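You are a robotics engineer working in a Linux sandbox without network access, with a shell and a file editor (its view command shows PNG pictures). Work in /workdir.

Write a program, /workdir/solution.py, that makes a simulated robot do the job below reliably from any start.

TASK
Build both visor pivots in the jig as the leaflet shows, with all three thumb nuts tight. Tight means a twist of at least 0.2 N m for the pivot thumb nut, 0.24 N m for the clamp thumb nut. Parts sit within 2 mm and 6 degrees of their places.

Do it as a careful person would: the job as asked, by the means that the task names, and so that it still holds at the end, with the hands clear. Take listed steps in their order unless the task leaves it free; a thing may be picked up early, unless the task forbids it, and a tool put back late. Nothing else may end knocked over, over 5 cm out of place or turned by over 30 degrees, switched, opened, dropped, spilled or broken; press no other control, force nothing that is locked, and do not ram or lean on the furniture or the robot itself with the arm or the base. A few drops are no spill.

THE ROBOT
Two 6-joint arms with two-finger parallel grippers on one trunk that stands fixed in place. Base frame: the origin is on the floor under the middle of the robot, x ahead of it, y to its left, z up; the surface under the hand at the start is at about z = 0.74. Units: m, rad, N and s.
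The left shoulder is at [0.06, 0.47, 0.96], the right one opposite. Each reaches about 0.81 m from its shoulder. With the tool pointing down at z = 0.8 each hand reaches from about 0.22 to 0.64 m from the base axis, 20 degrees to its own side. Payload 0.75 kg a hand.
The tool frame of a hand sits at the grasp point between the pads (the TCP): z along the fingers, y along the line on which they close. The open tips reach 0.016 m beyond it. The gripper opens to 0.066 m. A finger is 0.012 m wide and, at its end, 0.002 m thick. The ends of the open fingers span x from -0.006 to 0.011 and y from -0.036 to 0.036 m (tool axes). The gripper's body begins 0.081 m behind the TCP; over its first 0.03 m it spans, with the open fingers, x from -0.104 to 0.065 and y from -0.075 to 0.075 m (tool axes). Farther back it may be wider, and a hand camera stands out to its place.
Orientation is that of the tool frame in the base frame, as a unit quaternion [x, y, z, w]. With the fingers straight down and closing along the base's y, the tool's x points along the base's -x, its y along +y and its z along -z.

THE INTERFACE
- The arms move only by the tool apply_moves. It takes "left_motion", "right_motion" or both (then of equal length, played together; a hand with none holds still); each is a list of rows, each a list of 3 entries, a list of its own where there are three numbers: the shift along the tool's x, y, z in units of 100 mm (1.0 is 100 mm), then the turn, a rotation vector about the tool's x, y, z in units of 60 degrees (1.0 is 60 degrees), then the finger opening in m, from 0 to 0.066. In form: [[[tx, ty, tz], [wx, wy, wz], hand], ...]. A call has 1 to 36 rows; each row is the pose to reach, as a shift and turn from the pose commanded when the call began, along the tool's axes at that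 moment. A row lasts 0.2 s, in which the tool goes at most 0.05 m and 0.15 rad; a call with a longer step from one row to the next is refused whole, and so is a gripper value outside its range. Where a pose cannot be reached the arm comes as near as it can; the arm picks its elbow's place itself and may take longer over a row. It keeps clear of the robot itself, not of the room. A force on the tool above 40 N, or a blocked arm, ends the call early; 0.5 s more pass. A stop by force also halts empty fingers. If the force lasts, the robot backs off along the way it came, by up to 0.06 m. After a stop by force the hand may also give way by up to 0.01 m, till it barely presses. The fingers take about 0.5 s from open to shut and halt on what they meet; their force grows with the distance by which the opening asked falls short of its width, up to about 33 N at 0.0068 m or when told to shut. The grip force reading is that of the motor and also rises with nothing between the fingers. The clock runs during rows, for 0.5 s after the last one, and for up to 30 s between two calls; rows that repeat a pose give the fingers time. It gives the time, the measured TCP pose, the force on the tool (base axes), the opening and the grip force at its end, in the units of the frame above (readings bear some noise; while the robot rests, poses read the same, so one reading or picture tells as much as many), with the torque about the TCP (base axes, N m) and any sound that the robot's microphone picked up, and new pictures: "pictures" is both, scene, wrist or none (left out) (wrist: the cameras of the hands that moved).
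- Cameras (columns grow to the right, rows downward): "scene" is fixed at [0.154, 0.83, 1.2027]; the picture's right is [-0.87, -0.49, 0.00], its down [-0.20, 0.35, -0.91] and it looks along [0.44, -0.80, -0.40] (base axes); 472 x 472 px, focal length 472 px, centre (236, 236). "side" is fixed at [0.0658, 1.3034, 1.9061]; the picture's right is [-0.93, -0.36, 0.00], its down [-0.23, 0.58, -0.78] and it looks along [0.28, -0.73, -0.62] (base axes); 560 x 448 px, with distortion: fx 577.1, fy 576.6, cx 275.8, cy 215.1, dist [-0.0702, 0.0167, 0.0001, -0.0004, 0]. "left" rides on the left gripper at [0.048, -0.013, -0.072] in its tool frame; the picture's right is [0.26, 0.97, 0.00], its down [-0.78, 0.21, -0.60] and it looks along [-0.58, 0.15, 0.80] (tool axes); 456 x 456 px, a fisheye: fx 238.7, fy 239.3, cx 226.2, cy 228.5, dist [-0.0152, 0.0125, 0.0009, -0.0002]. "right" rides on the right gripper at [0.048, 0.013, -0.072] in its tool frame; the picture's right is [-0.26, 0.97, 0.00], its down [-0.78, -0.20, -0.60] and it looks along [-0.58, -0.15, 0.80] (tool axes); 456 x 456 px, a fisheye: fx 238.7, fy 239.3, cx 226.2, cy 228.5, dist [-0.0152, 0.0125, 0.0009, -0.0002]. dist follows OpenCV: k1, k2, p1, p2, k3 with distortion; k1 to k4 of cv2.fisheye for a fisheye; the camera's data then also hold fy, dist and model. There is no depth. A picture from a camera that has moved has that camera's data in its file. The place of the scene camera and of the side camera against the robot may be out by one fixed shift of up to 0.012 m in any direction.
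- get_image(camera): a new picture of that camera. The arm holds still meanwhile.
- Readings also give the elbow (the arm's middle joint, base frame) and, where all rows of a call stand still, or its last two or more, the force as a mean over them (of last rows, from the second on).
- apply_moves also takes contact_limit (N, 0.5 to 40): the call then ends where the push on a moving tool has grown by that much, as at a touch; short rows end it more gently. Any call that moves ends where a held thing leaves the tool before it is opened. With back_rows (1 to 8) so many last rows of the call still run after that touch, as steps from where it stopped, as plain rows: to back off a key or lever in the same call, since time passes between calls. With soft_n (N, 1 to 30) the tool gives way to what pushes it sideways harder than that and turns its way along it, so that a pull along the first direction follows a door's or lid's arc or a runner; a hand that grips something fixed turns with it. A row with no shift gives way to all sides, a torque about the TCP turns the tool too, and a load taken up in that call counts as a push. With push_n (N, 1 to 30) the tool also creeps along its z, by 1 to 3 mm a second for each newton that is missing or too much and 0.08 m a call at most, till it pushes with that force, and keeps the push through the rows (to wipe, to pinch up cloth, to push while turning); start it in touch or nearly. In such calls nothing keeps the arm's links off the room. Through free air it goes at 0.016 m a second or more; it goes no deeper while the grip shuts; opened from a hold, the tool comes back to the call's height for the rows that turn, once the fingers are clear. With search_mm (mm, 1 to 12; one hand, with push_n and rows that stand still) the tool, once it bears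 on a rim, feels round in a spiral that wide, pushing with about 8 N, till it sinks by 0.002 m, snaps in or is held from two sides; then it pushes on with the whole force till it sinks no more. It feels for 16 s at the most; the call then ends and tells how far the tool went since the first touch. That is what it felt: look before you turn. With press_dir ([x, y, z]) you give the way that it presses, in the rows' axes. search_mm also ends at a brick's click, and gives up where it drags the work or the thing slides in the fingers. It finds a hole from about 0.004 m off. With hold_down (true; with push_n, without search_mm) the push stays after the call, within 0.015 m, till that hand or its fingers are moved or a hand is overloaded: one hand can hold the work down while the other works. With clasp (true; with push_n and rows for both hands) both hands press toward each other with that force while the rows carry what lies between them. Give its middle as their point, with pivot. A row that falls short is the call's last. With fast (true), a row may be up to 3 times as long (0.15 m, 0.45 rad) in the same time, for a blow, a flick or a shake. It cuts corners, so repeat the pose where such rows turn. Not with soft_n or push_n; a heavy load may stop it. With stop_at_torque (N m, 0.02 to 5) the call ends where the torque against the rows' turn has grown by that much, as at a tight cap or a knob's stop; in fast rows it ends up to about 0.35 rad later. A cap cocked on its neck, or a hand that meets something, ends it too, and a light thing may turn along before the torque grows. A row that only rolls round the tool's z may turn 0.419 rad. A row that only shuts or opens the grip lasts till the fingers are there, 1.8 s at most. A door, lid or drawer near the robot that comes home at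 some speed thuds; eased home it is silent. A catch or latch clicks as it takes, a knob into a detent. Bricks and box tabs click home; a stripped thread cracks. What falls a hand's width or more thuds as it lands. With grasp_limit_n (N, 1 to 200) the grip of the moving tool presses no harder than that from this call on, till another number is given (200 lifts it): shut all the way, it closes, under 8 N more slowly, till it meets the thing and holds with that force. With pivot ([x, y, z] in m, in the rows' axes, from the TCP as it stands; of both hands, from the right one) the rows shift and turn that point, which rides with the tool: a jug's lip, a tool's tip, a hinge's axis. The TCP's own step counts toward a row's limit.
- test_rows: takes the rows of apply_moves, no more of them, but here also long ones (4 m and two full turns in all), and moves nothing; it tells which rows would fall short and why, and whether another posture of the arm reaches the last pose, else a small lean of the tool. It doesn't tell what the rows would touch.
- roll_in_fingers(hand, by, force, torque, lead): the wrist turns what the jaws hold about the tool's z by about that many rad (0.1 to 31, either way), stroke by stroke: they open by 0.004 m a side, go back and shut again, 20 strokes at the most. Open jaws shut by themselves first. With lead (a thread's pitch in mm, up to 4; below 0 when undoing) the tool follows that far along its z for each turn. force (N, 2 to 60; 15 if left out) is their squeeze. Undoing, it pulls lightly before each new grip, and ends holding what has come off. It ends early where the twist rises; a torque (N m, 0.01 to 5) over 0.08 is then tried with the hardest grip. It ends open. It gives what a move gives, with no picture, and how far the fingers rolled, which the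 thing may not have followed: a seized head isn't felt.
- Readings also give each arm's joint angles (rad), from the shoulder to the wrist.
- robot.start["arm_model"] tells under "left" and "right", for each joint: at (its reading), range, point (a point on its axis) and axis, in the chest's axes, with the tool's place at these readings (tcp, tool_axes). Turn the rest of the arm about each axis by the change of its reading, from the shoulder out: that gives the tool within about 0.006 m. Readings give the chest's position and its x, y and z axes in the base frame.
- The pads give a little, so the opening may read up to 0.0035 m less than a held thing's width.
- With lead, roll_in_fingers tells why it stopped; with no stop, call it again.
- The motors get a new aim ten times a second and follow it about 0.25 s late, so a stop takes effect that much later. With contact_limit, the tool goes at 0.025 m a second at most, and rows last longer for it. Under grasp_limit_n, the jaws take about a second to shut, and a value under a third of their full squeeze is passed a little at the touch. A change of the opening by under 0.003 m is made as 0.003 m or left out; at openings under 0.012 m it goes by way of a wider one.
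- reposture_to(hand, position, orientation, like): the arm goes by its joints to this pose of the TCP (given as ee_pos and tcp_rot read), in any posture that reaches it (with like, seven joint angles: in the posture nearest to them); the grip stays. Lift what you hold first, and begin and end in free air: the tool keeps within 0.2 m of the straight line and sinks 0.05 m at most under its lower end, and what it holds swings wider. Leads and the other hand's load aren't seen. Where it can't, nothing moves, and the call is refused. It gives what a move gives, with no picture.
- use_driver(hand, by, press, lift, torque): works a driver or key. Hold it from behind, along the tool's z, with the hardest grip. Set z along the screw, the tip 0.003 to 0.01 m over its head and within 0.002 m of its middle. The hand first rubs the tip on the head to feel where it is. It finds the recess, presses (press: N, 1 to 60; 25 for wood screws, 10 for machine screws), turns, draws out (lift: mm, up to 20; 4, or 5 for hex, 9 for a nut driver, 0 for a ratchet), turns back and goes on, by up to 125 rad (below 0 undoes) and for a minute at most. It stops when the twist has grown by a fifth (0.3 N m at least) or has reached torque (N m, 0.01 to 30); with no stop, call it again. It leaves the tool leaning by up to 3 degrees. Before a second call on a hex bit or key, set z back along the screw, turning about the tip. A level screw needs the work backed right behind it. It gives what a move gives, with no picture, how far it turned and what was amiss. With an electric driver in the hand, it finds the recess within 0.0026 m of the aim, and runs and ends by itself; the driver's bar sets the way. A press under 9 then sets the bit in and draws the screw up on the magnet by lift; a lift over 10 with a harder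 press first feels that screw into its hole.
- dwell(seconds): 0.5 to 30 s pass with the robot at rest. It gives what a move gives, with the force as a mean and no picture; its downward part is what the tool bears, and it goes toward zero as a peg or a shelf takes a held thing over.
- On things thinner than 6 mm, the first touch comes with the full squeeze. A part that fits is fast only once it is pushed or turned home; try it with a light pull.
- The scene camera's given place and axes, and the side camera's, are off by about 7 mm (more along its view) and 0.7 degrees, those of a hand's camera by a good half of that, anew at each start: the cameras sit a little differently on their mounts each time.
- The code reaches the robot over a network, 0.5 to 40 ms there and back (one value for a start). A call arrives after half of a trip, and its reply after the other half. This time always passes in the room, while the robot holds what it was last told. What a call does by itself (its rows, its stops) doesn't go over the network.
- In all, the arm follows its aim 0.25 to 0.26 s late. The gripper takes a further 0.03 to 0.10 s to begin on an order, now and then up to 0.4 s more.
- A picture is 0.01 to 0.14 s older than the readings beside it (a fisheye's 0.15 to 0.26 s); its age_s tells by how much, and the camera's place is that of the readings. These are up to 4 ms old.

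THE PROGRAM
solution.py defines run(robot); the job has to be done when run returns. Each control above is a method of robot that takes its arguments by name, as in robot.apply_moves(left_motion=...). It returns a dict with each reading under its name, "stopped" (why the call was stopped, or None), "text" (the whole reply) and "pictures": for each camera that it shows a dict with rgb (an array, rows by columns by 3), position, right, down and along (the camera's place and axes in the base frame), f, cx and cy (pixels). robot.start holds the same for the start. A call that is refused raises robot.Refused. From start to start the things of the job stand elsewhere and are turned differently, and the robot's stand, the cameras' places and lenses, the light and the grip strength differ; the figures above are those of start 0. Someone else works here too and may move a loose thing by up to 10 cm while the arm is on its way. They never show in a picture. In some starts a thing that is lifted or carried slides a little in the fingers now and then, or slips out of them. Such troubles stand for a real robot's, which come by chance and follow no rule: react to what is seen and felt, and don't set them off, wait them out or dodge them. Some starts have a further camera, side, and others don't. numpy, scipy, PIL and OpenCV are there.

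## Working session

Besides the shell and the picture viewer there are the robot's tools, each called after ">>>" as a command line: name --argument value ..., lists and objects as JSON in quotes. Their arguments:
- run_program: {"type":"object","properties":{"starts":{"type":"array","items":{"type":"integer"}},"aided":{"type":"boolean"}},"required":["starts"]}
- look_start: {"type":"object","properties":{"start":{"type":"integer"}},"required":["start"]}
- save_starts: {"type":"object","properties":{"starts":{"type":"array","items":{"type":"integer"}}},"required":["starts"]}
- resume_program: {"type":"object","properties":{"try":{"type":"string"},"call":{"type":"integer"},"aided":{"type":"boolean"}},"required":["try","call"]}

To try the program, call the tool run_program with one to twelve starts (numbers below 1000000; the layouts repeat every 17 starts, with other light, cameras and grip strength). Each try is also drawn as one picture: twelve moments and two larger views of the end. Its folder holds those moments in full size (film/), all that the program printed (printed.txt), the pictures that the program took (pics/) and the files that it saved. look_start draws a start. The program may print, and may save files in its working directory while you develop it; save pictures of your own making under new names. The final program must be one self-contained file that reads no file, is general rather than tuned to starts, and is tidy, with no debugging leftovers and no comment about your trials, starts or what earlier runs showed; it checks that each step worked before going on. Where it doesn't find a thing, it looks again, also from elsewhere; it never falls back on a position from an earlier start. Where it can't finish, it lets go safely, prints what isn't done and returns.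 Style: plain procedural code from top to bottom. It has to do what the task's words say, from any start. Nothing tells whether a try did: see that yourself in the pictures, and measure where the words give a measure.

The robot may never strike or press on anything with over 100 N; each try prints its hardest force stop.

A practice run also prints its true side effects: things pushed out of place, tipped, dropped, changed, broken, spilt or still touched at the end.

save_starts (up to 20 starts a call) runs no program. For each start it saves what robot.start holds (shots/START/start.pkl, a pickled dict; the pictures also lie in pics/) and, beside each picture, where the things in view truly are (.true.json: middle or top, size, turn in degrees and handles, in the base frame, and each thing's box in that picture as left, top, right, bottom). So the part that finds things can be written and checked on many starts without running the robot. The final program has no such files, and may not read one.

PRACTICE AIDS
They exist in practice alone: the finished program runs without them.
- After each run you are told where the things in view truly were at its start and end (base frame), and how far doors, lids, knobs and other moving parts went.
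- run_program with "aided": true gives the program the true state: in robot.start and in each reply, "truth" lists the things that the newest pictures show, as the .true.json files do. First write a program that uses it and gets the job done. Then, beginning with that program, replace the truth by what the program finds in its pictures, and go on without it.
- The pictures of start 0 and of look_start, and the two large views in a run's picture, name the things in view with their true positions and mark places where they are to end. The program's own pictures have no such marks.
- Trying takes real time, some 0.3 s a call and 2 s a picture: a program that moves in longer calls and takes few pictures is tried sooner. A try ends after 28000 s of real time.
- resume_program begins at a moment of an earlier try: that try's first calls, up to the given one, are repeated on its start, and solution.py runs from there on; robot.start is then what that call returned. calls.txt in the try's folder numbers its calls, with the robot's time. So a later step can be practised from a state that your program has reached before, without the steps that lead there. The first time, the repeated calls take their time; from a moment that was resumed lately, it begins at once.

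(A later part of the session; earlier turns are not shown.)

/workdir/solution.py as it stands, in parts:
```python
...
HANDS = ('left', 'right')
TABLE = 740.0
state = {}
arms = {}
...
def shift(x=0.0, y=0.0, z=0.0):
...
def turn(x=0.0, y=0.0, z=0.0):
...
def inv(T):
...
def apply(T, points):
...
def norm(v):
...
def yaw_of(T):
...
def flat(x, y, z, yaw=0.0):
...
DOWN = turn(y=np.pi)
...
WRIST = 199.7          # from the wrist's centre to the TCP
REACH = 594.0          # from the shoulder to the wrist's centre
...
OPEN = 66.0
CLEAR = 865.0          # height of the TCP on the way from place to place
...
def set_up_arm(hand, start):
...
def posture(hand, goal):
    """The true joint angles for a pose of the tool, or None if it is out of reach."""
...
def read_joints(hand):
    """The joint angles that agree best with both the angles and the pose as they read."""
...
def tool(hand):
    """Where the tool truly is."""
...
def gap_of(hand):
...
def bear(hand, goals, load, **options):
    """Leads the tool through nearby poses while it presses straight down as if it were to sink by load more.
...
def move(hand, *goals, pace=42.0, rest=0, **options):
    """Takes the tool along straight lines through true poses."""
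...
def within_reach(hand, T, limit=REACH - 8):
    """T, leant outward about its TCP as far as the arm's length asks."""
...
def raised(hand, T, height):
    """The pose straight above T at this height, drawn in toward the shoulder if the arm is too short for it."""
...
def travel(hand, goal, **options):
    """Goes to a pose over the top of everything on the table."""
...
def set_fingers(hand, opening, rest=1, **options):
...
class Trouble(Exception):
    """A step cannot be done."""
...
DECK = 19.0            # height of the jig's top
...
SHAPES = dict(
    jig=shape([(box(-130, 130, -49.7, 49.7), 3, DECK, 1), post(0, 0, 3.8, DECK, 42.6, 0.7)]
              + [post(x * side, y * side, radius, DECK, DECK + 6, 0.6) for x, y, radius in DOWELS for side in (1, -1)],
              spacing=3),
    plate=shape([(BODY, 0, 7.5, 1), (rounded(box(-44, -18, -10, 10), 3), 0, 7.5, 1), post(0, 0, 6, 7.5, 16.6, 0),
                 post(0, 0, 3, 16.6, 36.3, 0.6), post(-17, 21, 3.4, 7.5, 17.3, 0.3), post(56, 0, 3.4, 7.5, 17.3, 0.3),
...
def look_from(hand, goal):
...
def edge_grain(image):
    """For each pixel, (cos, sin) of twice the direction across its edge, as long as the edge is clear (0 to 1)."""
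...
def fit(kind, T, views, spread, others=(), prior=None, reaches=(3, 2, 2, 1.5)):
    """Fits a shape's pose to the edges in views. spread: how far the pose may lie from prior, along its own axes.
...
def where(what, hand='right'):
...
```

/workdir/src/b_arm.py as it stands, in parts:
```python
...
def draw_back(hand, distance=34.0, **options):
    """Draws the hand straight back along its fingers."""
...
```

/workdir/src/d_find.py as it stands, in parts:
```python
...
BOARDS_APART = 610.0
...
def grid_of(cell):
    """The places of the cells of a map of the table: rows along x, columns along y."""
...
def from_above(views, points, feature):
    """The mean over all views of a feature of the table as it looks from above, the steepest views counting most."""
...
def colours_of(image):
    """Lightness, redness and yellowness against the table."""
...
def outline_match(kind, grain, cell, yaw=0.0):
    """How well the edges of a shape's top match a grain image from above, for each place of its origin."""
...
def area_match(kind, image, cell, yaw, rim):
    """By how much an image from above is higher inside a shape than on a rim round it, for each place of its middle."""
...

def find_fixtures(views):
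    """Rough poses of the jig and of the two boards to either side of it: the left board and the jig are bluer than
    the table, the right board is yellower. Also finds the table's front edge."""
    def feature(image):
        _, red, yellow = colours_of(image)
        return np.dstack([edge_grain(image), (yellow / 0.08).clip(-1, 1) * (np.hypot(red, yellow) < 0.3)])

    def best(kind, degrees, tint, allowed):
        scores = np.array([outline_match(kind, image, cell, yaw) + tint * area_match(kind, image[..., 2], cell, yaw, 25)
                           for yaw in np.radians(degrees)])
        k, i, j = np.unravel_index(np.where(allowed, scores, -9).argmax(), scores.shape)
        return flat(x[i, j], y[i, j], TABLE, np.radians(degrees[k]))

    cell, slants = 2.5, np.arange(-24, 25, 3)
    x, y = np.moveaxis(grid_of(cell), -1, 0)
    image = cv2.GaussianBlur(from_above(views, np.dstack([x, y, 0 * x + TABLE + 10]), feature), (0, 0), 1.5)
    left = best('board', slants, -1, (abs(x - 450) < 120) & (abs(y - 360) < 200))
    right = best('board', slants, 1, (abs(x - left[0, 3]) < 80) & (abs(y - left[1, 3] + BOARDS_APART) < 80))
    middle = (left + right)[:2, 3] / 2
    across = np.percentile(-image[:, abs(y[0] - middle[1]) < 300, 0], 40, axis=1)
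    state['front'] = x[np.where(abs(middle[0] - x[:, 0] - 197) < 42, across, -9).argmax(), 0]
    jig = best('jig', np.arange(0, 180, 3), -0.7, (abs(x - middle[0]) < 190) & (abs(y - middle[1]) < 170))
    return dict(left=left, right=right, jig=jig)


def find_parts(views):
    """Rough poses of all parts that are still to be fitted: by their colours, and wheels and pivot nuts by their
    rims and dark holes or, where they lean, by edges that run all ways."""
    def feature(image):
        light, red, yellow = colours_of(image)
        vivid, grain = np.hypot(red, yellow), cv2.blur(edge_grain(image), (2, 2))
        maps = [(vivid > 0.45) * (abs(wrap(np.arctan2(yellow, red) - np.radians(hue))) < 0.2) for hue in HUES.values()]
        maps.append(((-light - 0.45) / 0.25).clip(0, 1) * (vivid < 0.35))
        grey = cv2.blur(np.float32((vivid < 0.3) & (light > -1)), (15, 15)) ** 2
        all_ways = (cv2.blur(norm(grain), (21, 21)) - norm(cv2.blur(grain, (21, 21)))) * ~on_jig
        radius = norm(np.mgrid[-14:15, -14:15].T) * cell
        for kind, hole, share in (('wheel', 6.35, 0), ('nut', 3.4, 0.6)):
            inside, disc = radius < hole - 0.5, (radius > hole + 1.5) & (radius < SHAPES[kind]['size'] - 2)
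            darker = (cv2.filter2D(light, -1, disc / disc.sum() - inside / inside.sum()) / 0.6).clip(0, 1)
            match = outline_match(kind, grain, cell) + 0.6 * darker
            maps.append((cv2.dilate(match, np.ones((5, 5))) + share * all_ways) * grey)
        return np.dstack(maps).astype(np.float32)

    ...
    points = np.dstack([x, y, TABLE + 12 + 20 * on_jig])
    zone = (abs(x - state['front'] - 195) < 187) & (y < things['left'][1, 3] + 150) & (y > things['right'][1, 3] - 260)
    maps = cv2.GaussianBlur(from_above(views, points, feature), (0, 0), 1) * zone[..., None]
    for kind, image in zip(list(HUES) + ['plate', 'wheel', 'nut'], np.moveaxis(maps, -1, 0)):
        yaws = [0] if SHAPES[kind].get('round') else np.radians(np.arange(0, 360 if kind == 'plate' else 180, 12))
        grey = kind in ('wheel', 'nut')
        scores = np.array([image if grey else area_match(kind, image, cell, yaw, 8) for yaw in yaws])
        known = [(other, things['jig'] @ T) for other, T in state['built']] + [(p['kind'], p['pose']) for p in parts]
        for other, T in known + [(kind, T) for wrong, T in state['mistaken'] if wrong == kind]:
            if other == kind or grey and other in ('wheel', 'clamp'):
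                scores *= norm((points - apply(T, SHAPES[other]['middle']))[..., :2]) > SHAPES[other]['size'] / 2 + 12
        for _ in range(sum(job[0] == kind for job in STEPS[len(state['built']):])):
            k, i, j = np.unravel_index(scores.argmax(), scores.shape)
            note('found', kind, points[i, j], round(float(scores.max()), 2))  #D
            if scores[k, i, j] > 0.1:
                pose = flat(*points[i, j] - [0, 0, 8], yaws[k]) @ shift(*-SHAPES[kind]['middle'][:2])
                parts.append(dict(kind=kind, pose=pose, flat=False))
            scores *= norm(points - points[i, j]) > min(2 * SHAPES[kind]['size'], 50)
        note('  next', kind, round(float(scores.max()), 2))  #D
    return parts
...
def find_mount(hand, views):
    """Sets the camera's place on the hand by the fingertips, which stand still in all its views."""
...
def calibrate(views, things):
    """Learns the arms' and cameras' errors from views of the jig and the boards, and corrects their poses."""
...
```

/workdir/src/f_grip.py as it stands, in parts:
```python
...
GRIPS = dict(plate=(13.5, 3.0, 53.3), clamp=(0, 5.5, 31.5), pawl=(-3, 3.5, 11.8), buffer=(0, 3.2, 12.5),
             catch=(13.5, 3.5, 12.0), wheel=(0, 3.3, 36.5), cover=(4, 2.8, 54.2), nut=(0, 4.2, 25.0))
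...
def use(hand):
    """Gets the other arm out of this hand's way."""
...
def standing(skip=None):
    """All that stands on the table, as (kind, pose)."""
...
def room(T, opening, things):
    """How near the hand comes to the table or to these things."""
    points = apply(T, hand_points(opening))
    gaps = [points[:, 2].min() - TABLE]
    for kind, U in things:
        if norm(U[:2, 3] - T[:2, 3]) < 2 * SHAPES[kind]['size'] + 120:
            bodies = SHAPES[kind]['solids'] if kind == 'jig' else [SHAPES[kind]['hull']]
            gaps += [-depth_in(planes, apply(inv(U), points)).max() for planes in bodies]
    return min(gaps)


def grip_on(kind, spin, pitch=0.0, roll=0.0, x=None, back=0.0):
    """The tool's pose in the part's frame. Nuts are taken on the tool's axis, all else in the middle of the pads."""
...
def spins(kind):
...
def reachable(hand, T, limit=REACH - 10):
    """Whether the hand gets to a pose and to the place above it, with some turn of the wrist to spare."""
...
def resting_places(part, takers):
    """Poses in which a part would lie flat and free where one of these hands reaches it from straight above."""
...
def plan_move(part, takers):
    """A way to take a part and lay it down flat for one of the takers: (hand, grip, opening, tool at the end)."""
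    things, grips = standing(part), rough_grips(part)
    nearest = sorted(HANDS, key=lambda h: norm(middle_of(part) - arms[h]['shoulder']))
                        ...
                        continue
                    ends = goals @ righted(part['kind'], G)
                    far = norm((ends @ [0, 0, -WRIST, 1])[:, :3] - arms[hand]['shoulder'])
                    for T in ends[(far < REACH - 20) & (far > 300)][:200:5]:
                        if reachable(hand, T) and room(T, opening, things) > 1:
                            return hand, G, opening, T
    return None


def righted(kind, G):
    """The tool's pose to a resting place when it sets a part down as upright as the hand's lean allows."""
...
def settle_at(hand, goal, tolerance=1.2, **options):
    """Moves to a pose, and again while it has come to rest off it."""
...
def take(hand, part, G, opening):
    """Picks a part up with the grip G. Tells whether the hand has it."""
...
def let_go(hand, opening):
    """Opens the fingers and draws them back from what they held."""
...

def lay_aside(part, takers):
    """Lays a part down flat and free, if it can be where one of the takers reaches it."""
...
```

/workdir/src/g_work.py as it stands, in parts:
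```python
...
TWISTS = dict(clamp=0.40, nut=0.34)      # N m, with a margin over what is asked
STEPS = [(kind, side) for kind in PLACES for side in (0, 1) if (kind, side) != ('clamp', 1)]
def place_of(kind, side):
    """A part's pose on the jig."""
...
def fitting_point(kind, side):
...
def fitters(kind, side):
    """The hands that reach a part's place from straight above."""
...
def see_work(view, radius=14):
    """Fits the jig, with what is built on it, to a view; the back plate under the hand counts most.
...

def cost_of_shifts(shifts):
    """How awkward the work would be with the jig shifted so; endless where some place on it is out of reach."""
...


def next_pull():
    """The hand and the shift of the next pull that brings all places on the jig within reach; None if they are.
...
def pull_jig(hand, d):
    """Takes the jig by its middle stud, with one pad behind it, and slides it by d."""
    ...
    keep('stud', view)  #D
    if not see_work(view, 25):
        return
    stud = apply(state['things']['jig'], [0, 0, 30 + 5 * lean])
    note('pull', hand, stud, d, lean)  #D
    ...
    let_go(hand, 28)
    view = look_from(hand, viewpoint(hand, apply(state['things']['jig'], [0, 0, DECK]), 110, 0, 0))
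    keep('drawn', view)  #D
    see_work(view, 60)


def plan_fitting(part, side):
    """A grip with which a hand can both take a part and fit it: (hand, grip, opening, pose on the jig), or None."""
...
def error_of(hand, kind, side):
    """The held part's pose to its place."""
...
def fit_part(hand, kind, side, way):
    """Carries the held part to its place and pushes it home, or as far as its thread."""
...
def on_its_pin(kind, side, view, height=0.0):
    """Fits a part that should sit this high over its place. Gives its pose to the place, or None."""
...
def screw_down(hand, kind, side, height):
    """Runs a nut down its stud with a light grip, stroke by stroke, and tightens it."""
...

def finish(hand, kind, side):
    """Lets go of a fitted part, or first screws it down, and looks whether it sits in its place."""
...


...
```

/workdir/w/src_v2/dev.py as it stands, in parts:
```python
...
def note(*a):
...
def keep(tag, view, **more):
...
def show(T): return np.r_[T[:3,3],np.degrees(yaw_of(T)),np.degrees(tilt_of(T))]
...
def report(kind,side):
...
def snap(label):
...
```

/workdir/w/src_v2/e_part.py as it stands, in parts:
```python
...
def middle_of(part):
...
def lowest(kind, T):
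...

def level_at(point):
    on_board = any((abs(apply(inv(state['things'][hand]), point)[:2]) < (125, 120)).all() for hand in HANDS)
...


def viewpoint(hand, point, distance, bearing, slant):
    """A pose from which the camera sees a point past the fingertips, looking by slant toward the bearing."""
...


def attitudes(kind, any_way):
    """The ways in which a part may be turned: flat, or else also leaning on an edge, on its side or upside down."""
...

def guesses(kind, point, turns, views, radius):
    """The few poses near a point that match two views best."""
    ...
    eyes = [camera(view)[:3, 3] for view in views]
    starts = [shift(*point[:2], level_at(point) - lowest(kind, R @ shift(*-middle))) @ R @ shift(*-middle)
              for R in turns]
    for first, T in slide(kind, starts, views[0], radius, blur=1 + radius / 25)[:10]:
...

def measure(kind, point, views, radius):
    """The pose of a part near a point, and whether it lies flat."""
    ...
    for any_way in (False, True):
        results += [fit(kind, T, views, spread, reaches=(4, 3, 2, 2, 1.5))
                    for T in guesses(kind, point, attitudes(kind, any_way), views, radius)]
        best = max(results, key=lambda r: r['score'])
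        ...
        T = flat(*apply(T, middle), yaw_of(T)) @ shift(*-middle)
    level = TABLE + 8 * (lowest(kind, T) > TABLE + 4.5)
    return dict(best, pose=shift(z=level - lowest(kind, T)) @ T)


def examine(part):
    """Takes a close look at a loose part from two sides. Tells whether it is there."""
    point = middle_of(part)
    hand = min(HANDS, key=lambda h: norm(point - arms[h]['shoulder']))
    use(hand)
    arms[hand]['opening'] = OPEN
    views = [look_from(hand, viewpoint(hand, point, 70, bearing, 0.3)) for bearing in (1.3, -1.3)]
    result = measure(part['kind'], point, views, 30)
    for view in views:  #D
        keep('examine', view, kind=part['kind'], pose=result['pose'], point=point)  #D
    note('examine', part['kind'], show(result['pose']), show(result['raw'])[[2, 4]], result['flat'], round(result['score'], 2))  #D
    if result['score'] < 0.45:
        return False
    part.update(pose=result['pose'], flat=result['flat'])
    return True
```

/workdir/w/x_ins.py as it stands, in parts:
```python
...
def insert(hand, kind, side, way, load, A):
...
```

```bash
cd /workdir && export OMP_NUM_THREADS=1 OPENBLAS_NUM_THREADS=1 && python - <<'E'
s=open('src/d_find.py').read()
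old=s[s.index("def find_fixtures("):s.index("def find_parts(")]
new='''def fixture_map(views):
    """The table from above: the grain of its edges, and how yellow its pale surfaces are."""
    def feature(image):
        _, red, yellow = colours_of(image)
        return np.dstack([edge_grain(image), (yellow / 0.08).clip(-1, 1) * (np.hypot(red, yellow) < 0.3)])

    points = np.insert(grid_of(2.5), 2, TABLE + 10, axis=-1)
    return cv2.GaussianBlur(from_above(views, points, feature), (0, 0), 1.5)


def best_place(kind, image, yaws, yellower, middle, leeway):
    """The pose, within leeway of middle, in which a board or the jig best matches a fixture map."""
    points = grid_of(2.5)
    scores = np.array([outline_match(kind, image, 2.5, yaw) + yellower * area_match(kind, image[..., 2], 2.5, yaw, 25)
                       for yaw in yaws])
    k, i, j = np.unravel_index(np.where((abs(points - middle) < leeway).all(-1), scores, -9).argmax(), scores.shape)
    return flat(*points[i, j], TABLE, yaws[k])


def find_fixtures(views):
    """Rough poses of the jig and of the two boards to either side of it: the left board and the jig are bluer than
    the table, the right board is yellower. Also finds the table's front edge."""
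    image, slants = fixture_map(views), np.radians(np.arange(-24, 25, 3))
    left = best_place('board', image, slants, -1, (450, 360), (120, 200))
    right = best_place('board', image, slants, 1, left[:2, 3] - (0, BOARDS_APART), 80)
    middle = (left + right)[:2, 3] / 2
    xs, ys = grid_of(2.5)[:, 0, 0], grid_of(2.5)[0, :, 1]
    across = np.percentile(-image[:, abs(ys - middle[1]) < 300, 0], 40, axis=1)
    state['front'] = xs[np.where(abs(middle[0] - xs - 197) < 42, across, -9).argmax()]
    jig = best_place('jig', image, np.radians(np.arange(0, 180, 3)), -0.7, middle, (190, 170))
    return dict(left=left, right=right, jig=jig)


'''
s=s.replace(old,new)
s=s.replace("((-light - 0.45) / 0.25)","((-light - 0.35) / 0.3)")
s=s.replace('''        for other, T in known + [(kind, T) for wrong, T in state['mistaken'] if wrong == kind]:
            if other == kind or grey and other in ('wheel', 'clamp'):
                scores *= norm((points - apply(T, SHAPES[other]['middle']))[..., :2]) > SHAPES[other]['size'] / 2 + 12
''','''        for other, T in known:
            if other == kind or grey and other in ('wheel', 'clamp'):
                scores *= norm((points - apply(T, SHAPES[other]['middle']))[..., :2]) > SHAPES[other]['size'] / 2 + 12
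        for part in state['mistaken']:
            scores *= 1 - 0.4 * (part['kind'] == kind) * (norm((points - middle_of(part))[..., :2]) < 20)
''')
open('src/d_find.py','w').write(s)

s=open('src/e_part.py').read()
old=s[s.index("def level_at("):s.index("def viewpoint(")]
s=s.replace(old,'''def is_over(name, point, margin=0.0):
    reach = SHAPES['jig' if name == 'jig' else 'board']['corners'].max(0)[:2] + margin
    return (abs(apply(inv(state['things'][name]), point)[:2]) < reach).all()


def levels_at(point):
    """The heights at which a part may lie there."""
    if is_over('jig', point, 5):
        return TABLE + DECK + np.array([0, 9, 19, -DECK][:4 if len(state['built']) else 1])
    return [TABLE + 8 * any(is_over(hand, point) for hand in HANDS)]


''')
s=s.replace('''def guesses(kind, point, turns, views, radius):''','''def guesses(kind, point, level, turns, views, radius):''')
s=s.replace('''    starts = [shift(*point[:2], level_at(point) - lowest(kind, R @ shift(*-middle))) @ R @ shift(*-middle)
              for R in turns]''','''    starts = [shift(*point[:2], level - lowest(kind, R @ shift(*-middle))) @ R @ shift(*-middle) for R in turns]''')
s=s.replace('''        results += [fit(kind, T, views, spread, reaches=(4, 3, 2, 2, 1.5))
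                    for T in guesses(kind, point, attitudes(kind, any_way), views, radius)]''','''        results += [fit(kind, T, views, spread, reaches=(4, 3, 2, 2, 1.5)) for level in levels_at(point)
                    for T in guesses(kind, point, level, attitudes(kind, any_way), views, radius)]''')
s=s.replace('''    level = TABLE + 8 * (lowest(kind, T) > TABLE + 4.5)
    return dict(best, pose=shift(z=level - lowest(kind, T)) @ T)''','''    low = lowest(kind, T)
    if low < TABLE + 14 or not is_over('jig', apply(T, middle), SHAPES[kind]['size']):
        T = shift(z=TABLE + 8 * (low > TABLE + 4.5) - low) @ T
    return dict(best, pose=T)''')
old=s[s.index("def examine("):]
s=s.replace(old,'''def examine(part):
    """Takes a close look at a loose part from two sides, and from two more if that doesn't show it."""
    point = middle_of(part)
    hand = min(HANDS, key=lambda h: norm(point - arms[h]['shoulder']))
    use(hand)
    arms[hand]['opening'] = OPEN
    for bearings in ((1.3, -1.3), (-2.3, 0.7)):
        views = [look_from(hand, viewpoint(hand, point, 70, bearing, 0.3)) for bearing in bearings]
        result = measure(part['kind'], point, views, 30)
        for view in views:  #D
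            keep('examine', view, kind=part['kind'], pose=result['pose'], point=point)  #D
        note('examine', part['kind'], show(result['pose']), show(result['raw'])[[2, 4]], result['flat'], round(result['score'], 2))  #D
        if result['score'] > 0.45:
            return part.update(pose=result['pose'], flat=result['flat'])
    state['mistaken'].append(part)
    raise Trouble('the %s is not where it seemed to be' % part['kind'])
''')
open('src/e_part.py','w').write(s)

s=open('src/f_grip.py').read()
s=s.replace('''            bodies = SHAPES[kind]['solids'] if kind == 'jig' else [SHAPES[kind]['hull']]
''','''            bodies = SHAPES[kind]['solids'] if is_over('jig', U[:3, 3]) else [SHAPES[kind]['hull']]
''')
old=s[s.index("def lay_aside"):]
s=s.replace(old,'''def put_down(hand, end, opening):
    travel(hand, end @ shift(z=-30))
    move(hand, end, pace=14, rest=1)
    let_go(hand, opening)


def lay_aside(part, takers):
    """Lays a part down flat and free, if it can be where one of the takers reaches it."""
    plan = plan_move(part, takers)
    if plan is None:
        raise Trouble('there is no way to take the %s' % part['kind'])
    hand, G, opening, end = plan
    note('lay aside', hand, part['kind'], 'grip', show(G @ DOWN), 'to', show(end @ DOWN))  #D
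    if take(hand, part, G, opening):
        put_down(hand, end, opening)


def free_hand(hand):
    """After a mishap: lays down what the hand holds, or lets go where it is, and lifts it clear."""
    hold = arms[hand]['holds']
    if hold:
        draw_back(hand)
        part, opening = dict(kind=hold['kind'], pose=tool(hand) @ hold['pose']), min(OPEN, hold['gap'] + 10)
        end = way_down(hand, resting_places(part, [hand]) @ righted(hold['kind'], inv(hold['pose'])), opening, standing())
        if end is None:
            raise Trouble('there is no room to lay down the %s' % hold['kind'])
        put_down(hand, end, opening)
    elif tool(hand)[2, 3] < CLEAR - 40:
        let_go(hand, gap_of(hand) + 9)
''')
s=s.replace('''                    ends = goals @ righted(part['kind'], G)
                    far = norm((ends @ [0, 0, -WRIST, 1])[:, :3] - arms[hand]['shoulder'])
                    for T in ends[(far < REACH - 20) & (far > 300)][:200:5]:
                        if reachable(hand, T) and room(T, opening, things) > 1:
                            return hand, G, opening, T
    return None
''','''                    end = way_down(hand, goals @ righted(part['kind'], G), opening, things)
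                    if end is not None:
                        return hand, G, opening, end
    return None


def way_down(hand, ends, opening, things):
    """An early one of these poses of the tool that the hand reaches with room to let go, or None."""
    far = norm((ends @ [0, 0, -WRIST, 1])[:, :3] - arms[hand]['shoulder'])
    ends = ends[(far < REACH - 20) & (far > 300)][:200:5]
    return next((T for T in ends if reachable(hand, T) and room(T, opening, things) > 1), None)
''')
open('src/f_grip.py','w').write(s)

s=open('src/g_work.py').read()
s=s.replace('''    if not see_work(view, 25):
        return
''','''    if not see_work(view, 25):
        raise Trouble('the jig is not where it was')
''')
s=s.replace('''    view = look_from(hand, viewpoint(hand, apply(state['things']['jig'], [0, 0, DECK]), 110, 0, 0))
    keep('drawn', view)  #D
    see_work(view, 60)
''','''    x, y = state['things']['jig'][:2, 3]
    find_jig([overview(hand, x - 30 - 40 * k, y + 50 * k, 0) for k in (-1, 1)])
''')
s=s.replace('''def cost_of_shifts(''','''def overview(hand, x, y, lean):
    arms[hand]['opening'] = OPEN
    return look_from(hand, within_reach(hand, shift(x, y, 915) @ turn(y=-lean) @ DOWN))


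def find_jig(views):
    """Finds the jig again in views from high up, wherever it has been pushed, and then from close by."""
    before = state['things']['jig']
    yaws = yaw_of(before) + np.radians(np.arange(-87, 88, 3))
    for jig in (best_place('jig', fixture_map(views), yaws, -0.7, before[:2, 3], 160), before):
        state['things']['jig'], middle = jig, apply(jig, [0, 0, DECK])
        hand = views[-1]['hand']
        view = look_from(hand, viewpoint(hand, middle, 110, 0, 0))
        keep('drawn', view)  #D
        note('jig at', show(jig))  #D
        if see_work(view, 30):
            return
    raise Trouble('the jig is not to be found')


def cost_of_shifts(''')
old=s[s.index("def finish("):]
s=s.replace(old,'''def look_down(hand):
    """Opens the hand wide over the work and finds the work."""
    arms[hand]['opening'] = OPEN
    view = look_from(hand, raised(hand, shift(*tool(hand)[:2, 0] * -10) @ tool(hand), tool(hand)[2, 3] + 5))
    if not see_work(view):
        raise Trouble('the jig is not where it was')
    return view


def finish(hand, kind, side):
    """Lets go of a fitted part, or first screws it down, and looks whether it sits in its place."""
    height, arms[hand]['holds'] = error_of(hand, kind, side)[2, 3], None
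    if kind in TWISTS:
        screw_down(hand, kind, side, height)
        bear(hand, [tool(hand)], None)
    here = tool(hand)  #D
    let_go(hand, GRIPS[kind][2] + 9)
    note('   risen', (tool(hand) - here)[:3, 3])  #D
    view = look_down(hand)
    seen = on_its_pin(kind, side, view)
    report(kind, side)  #D
    if seen is None or seen[2, 3] > 2.5:
        raise Trouble('the %s does not sit in its place' % kind)
    state['built'].append((kind, place_of(kind, side)))
    state['mistaken'] = []
    if kind in ('pawl', 'buffer', 'catch', 'wheel'):
        straighten_pawl(hand, side, view)


def straighten_pawl(hand, side, view):
    """A pawl is free to swing on its pin. Where a view shows it askew, squares it between the pads."""
    for _ in range(2):
        seen = on_its_pin('pawl', side, view)
        report('pawl', side)  #D
        grips = [state['things']['jig'] @ place_of('pawl', side) @ grip_on('pawl', spin) for spin in spins('pawl')]
        grips = [T for T in grips if reachable(hand, T, REACH - 6)]
        if seen is None or abs(yaw_of(seen)) < 0.05 or not grips:
            return
        grip = min(grips, key=lambda T: abs(posture(hand, T)[5] - read_joints(hand)[5]))
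        arms[hand]['opening'] = 24
        see_work(look_from(hand, grip @ shift(z=-25)))
        settle_at(hand, state['things']['jig'] @ place_of('pawl', side) @ grip_on(
            'pawl', np.pi * (abs(yaw_of(inv(state['things']['jig'] @ place_of('pawl', side)) @ grip @ DOWN)) > 1.5)))
        set_fingers(hand, 0, grasp_limit_n=200)
        let_go(hand, 22)
        view = look_down(hand)


# ---------------------------------------------------------------- the job

def survey():
    """Views of the whole table, half of them by each hand."""
    views = []
    for hand, edge, inward in (('left', 560, -1), ('right', -460, 1)):
        use(hand)
        for x, lean, ys in ((300, 0, (0, 200, 400)), (425, 0, (480, 300, 100)), (545, 0.35, (0, 200, 400))):
            views += [overview(hand, x, edge + inward * y, lean) for y in ys]
    for view in views:  #D
        keep('survey', view)  #D
    return views


def jig_views(hand, jig):
    """Views of the jig with the hand turned and leant in many ways."""
    use(hand)
    centre, views = apply(jig, [0, 0, DECK]), []
    out = centre - arms[hand]['shoulder']
    for spin, lean, tip, distance in ((0, 0, 0, 130), (-1.2, 0.5, 0.3, 100), (-2.4, 0.3, -0.3, 140),
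                                      (0, 0.7, 0, 80), (1.2, 0.5, -0.35, 100), (2.4, 0.3, 0.3, 140)):
        for more in np.arange(0, 1, 0.05):
            T = shift(*centre) @ turn(z=np.arctan2(out[1], out[0])) @ turn(y=-lean - more) @ turn(x=tip) \\
                @ turn(z=spin) @ DOWN @ shift(-10, 0, -distance)
            if reachable(hand, T, REACH - 4):
                views.append(look_from(hand, T))
                break
    for view in views:  #D
        keep('jig', view)  #D
    return views


def take_stock():
    """Finds the jig and all loose parts; the first time also the boards, and the errors of the arms."""
    views = survey()
    if 'things' in state:
        find_jig(views)
    else:
        for hand in HANDS:
            find_mount(hand, [view for view in views if view['hand'] == hand])
        things = find_fixtures(views)
        calibrate(views + jig_views('right', things['jig']) + jig_views('left', things['jig']), things)
        state['things'] = things
    state['loose'] = find_parts(views)


def fetch(kind, side):
    """Gets a part into a hand that can fit it, first moving it to a better spot if need be."""
    place, other = (apply(state['things']['jig'], fitting_point(kind, k)) for k in (side, 1 - side))
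    parts = [part for part in state['loose'] if part['kind'] == kind]
    if not parts:
        raise Trouble('no %s is to be seen' % kind)
    part = min(parts, key=lambda p: (other - place)[1] * middle_of(p)[1] - 1e6 * is_over('jig', middle_of(p)))
    for _ in range(6):
        examine(part)
        plan = plan_fitting(part, side)
        if plan is None:
            lay_aside(part, fitters(kind, side))
        elif take(plan[0], part, *plan[1:3]):
            return plan[0], plan[3]
        if not any(other is part for other in state['loose']):
            part = state['loose'][-1]
    raise Trouble('the %s cannot be taken' % kind)


def do_step(kind, side):
    for _ in range(8 * (not state['built'] or not all(fitters(*job) for job in STEPS))):
        pull = next_pull()
        if pull is None:
            break
        pull_jig(*pull)
    hand, way = fetch(kind, side)
    fit_part(hand, kind, side, way)
    finish(hand, kind, side)


def run(robot):
    state.update(robot=robot, reply=robot.start, built=[], loose=[], mistaken=[])
    for hand in HANDS:
        set_up_arm(hand, robot.start)
    mishaps, unsure = [], True
    while len(state['built']) < len(STEPS) and mishaps.count(len(state['built'])) < 3 and len(mishaps) < 5:
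        try:
            if unsure:
                for hand in HANDS:
                    free_hand(hand)
                take_stock()
            unsure = False
            snap(STEPS[len(state['built'])])  #D
            do_step(*STEPS[len(state['built'])])
        except (Trouble, robot.Refused) as trouble:
            print('Mishap:', trouble)
            note('MISHAP', trouble)  #D
            mishaps.append(len(state['built']))
            unsure = True
    for hand in HANDS:
        for action in (free_hand, park):
            try:
                action(hand)
            except (Trouble, robot.Refused) as trouble:
                print('Mishap:', trouble)
    left_over = ['%s %d' % (kind, side + 1) for kind, side in STEPS[len(state['built']):]]
    print('Not done: ' + ', '.join(left_over) if left_over else 'Both pivots are built and all three nuts are tight.')
''')
open('src/g_work.py','w').write(s)
E
python build.py dev && python -m pyflakes solution.py 2>/dev/null | head; cat w/t_plan.py; sed -i 's/TRUTH\[t\[.name.\], round(t\[.centre.\]\[1\], 2)\] = t/pass/' src/dev.py
```

```text
1812 lines
import sys,time;sys.path.insert(0,'w')
from data import *
import os;os.chdir('/tmp')
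g=lib(*sorted(glob.glob('/workdir/src/[a-z]_*.py')),'/workdir/src/dev.py');G=type('G',(),g);g['note']=lambda *a:None
for r in sys.argv[1:] or RUNS:
    D,th=calibrated(g,r);G.state.update(things=th,built=[]);G.TRUTH.clear()
    for t in truths(D):G.TRUTH[t['name'],round(t['centre'][1],2)]=t
    G.state['loose']=G.true_parts();t0=time.time()
    P=[];j0=G.show(th['jig'])
    try:
        for k in range(6):
            p=G.next_pull()
            if not p: break
            P.append(p[0][0]+'%d,%d'%tuple(p[1][:2]));th['jig']=G.shift(*p[1])@th['jig']
    except Exception as e: print(r,e,P);continue
    print(r,'front',G.state['front'],j0[[0,1,3]],P,th['jig'][:2,3],'%.1f'%(time.time()-t0))
    for p in G.state['loose']:
        c=G.apply(p['pose'],G.SHAPES[p['kind']]['corners'])
        if max(G.level_at(x) for x in c)>741: p['pose'][2,3]=748
    o=[]
    for kind,side in G.STEPS:
        place=G.apply(th['jig'],G.fitting_point(kind,side));other=G.apply(th['jig'],G.fitting_point(kind,1-side))
        part=min((p for p in G.state['loose'] if p['kind']==kind),key=lambda p:(other-place)[1]*G.middle_of(p)[1]);s=kind[:3]+':'
        for k in range(3):
            pl=G.plan_fitting(part,side)
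            if pl: s+=pl[0][0].upper();break
            t0=time.time();pl=G.plan_move(part,G.fitters(kind,side))
            if not pl: s+='NONE';break
            s+=pl[0][0]+'%d'%np.degrees(G.tilt_of(pl[1]@G.DOWN))+('(%ds)'%(time.time()-t0) if time.time()-t0>3 else '');T=pl[3]@G.inv(pl[1]);part['pose']=G.flat(*T[:2,3],G.level_at(T[:3,3]),G.yaw_of(T))
        o.append(s);G.state['loose']=[p for p in G.state['loose'] if p is not part]
    print('    ',*o)
```

```bash
cd /workdir && ls && wc -l src/*.py
```

```text
build.py
pics
runs
shots
solution.py
src
start0
w
   73 src/a_head.py
  305 src/b_arm.py
  346 src/c_cam.py
  221 src/d_find.py
   48 src/dev.py
  111 src/e_part.py
  265 src/f_grip.py
  443 src/g_work.py
 1812 total
```

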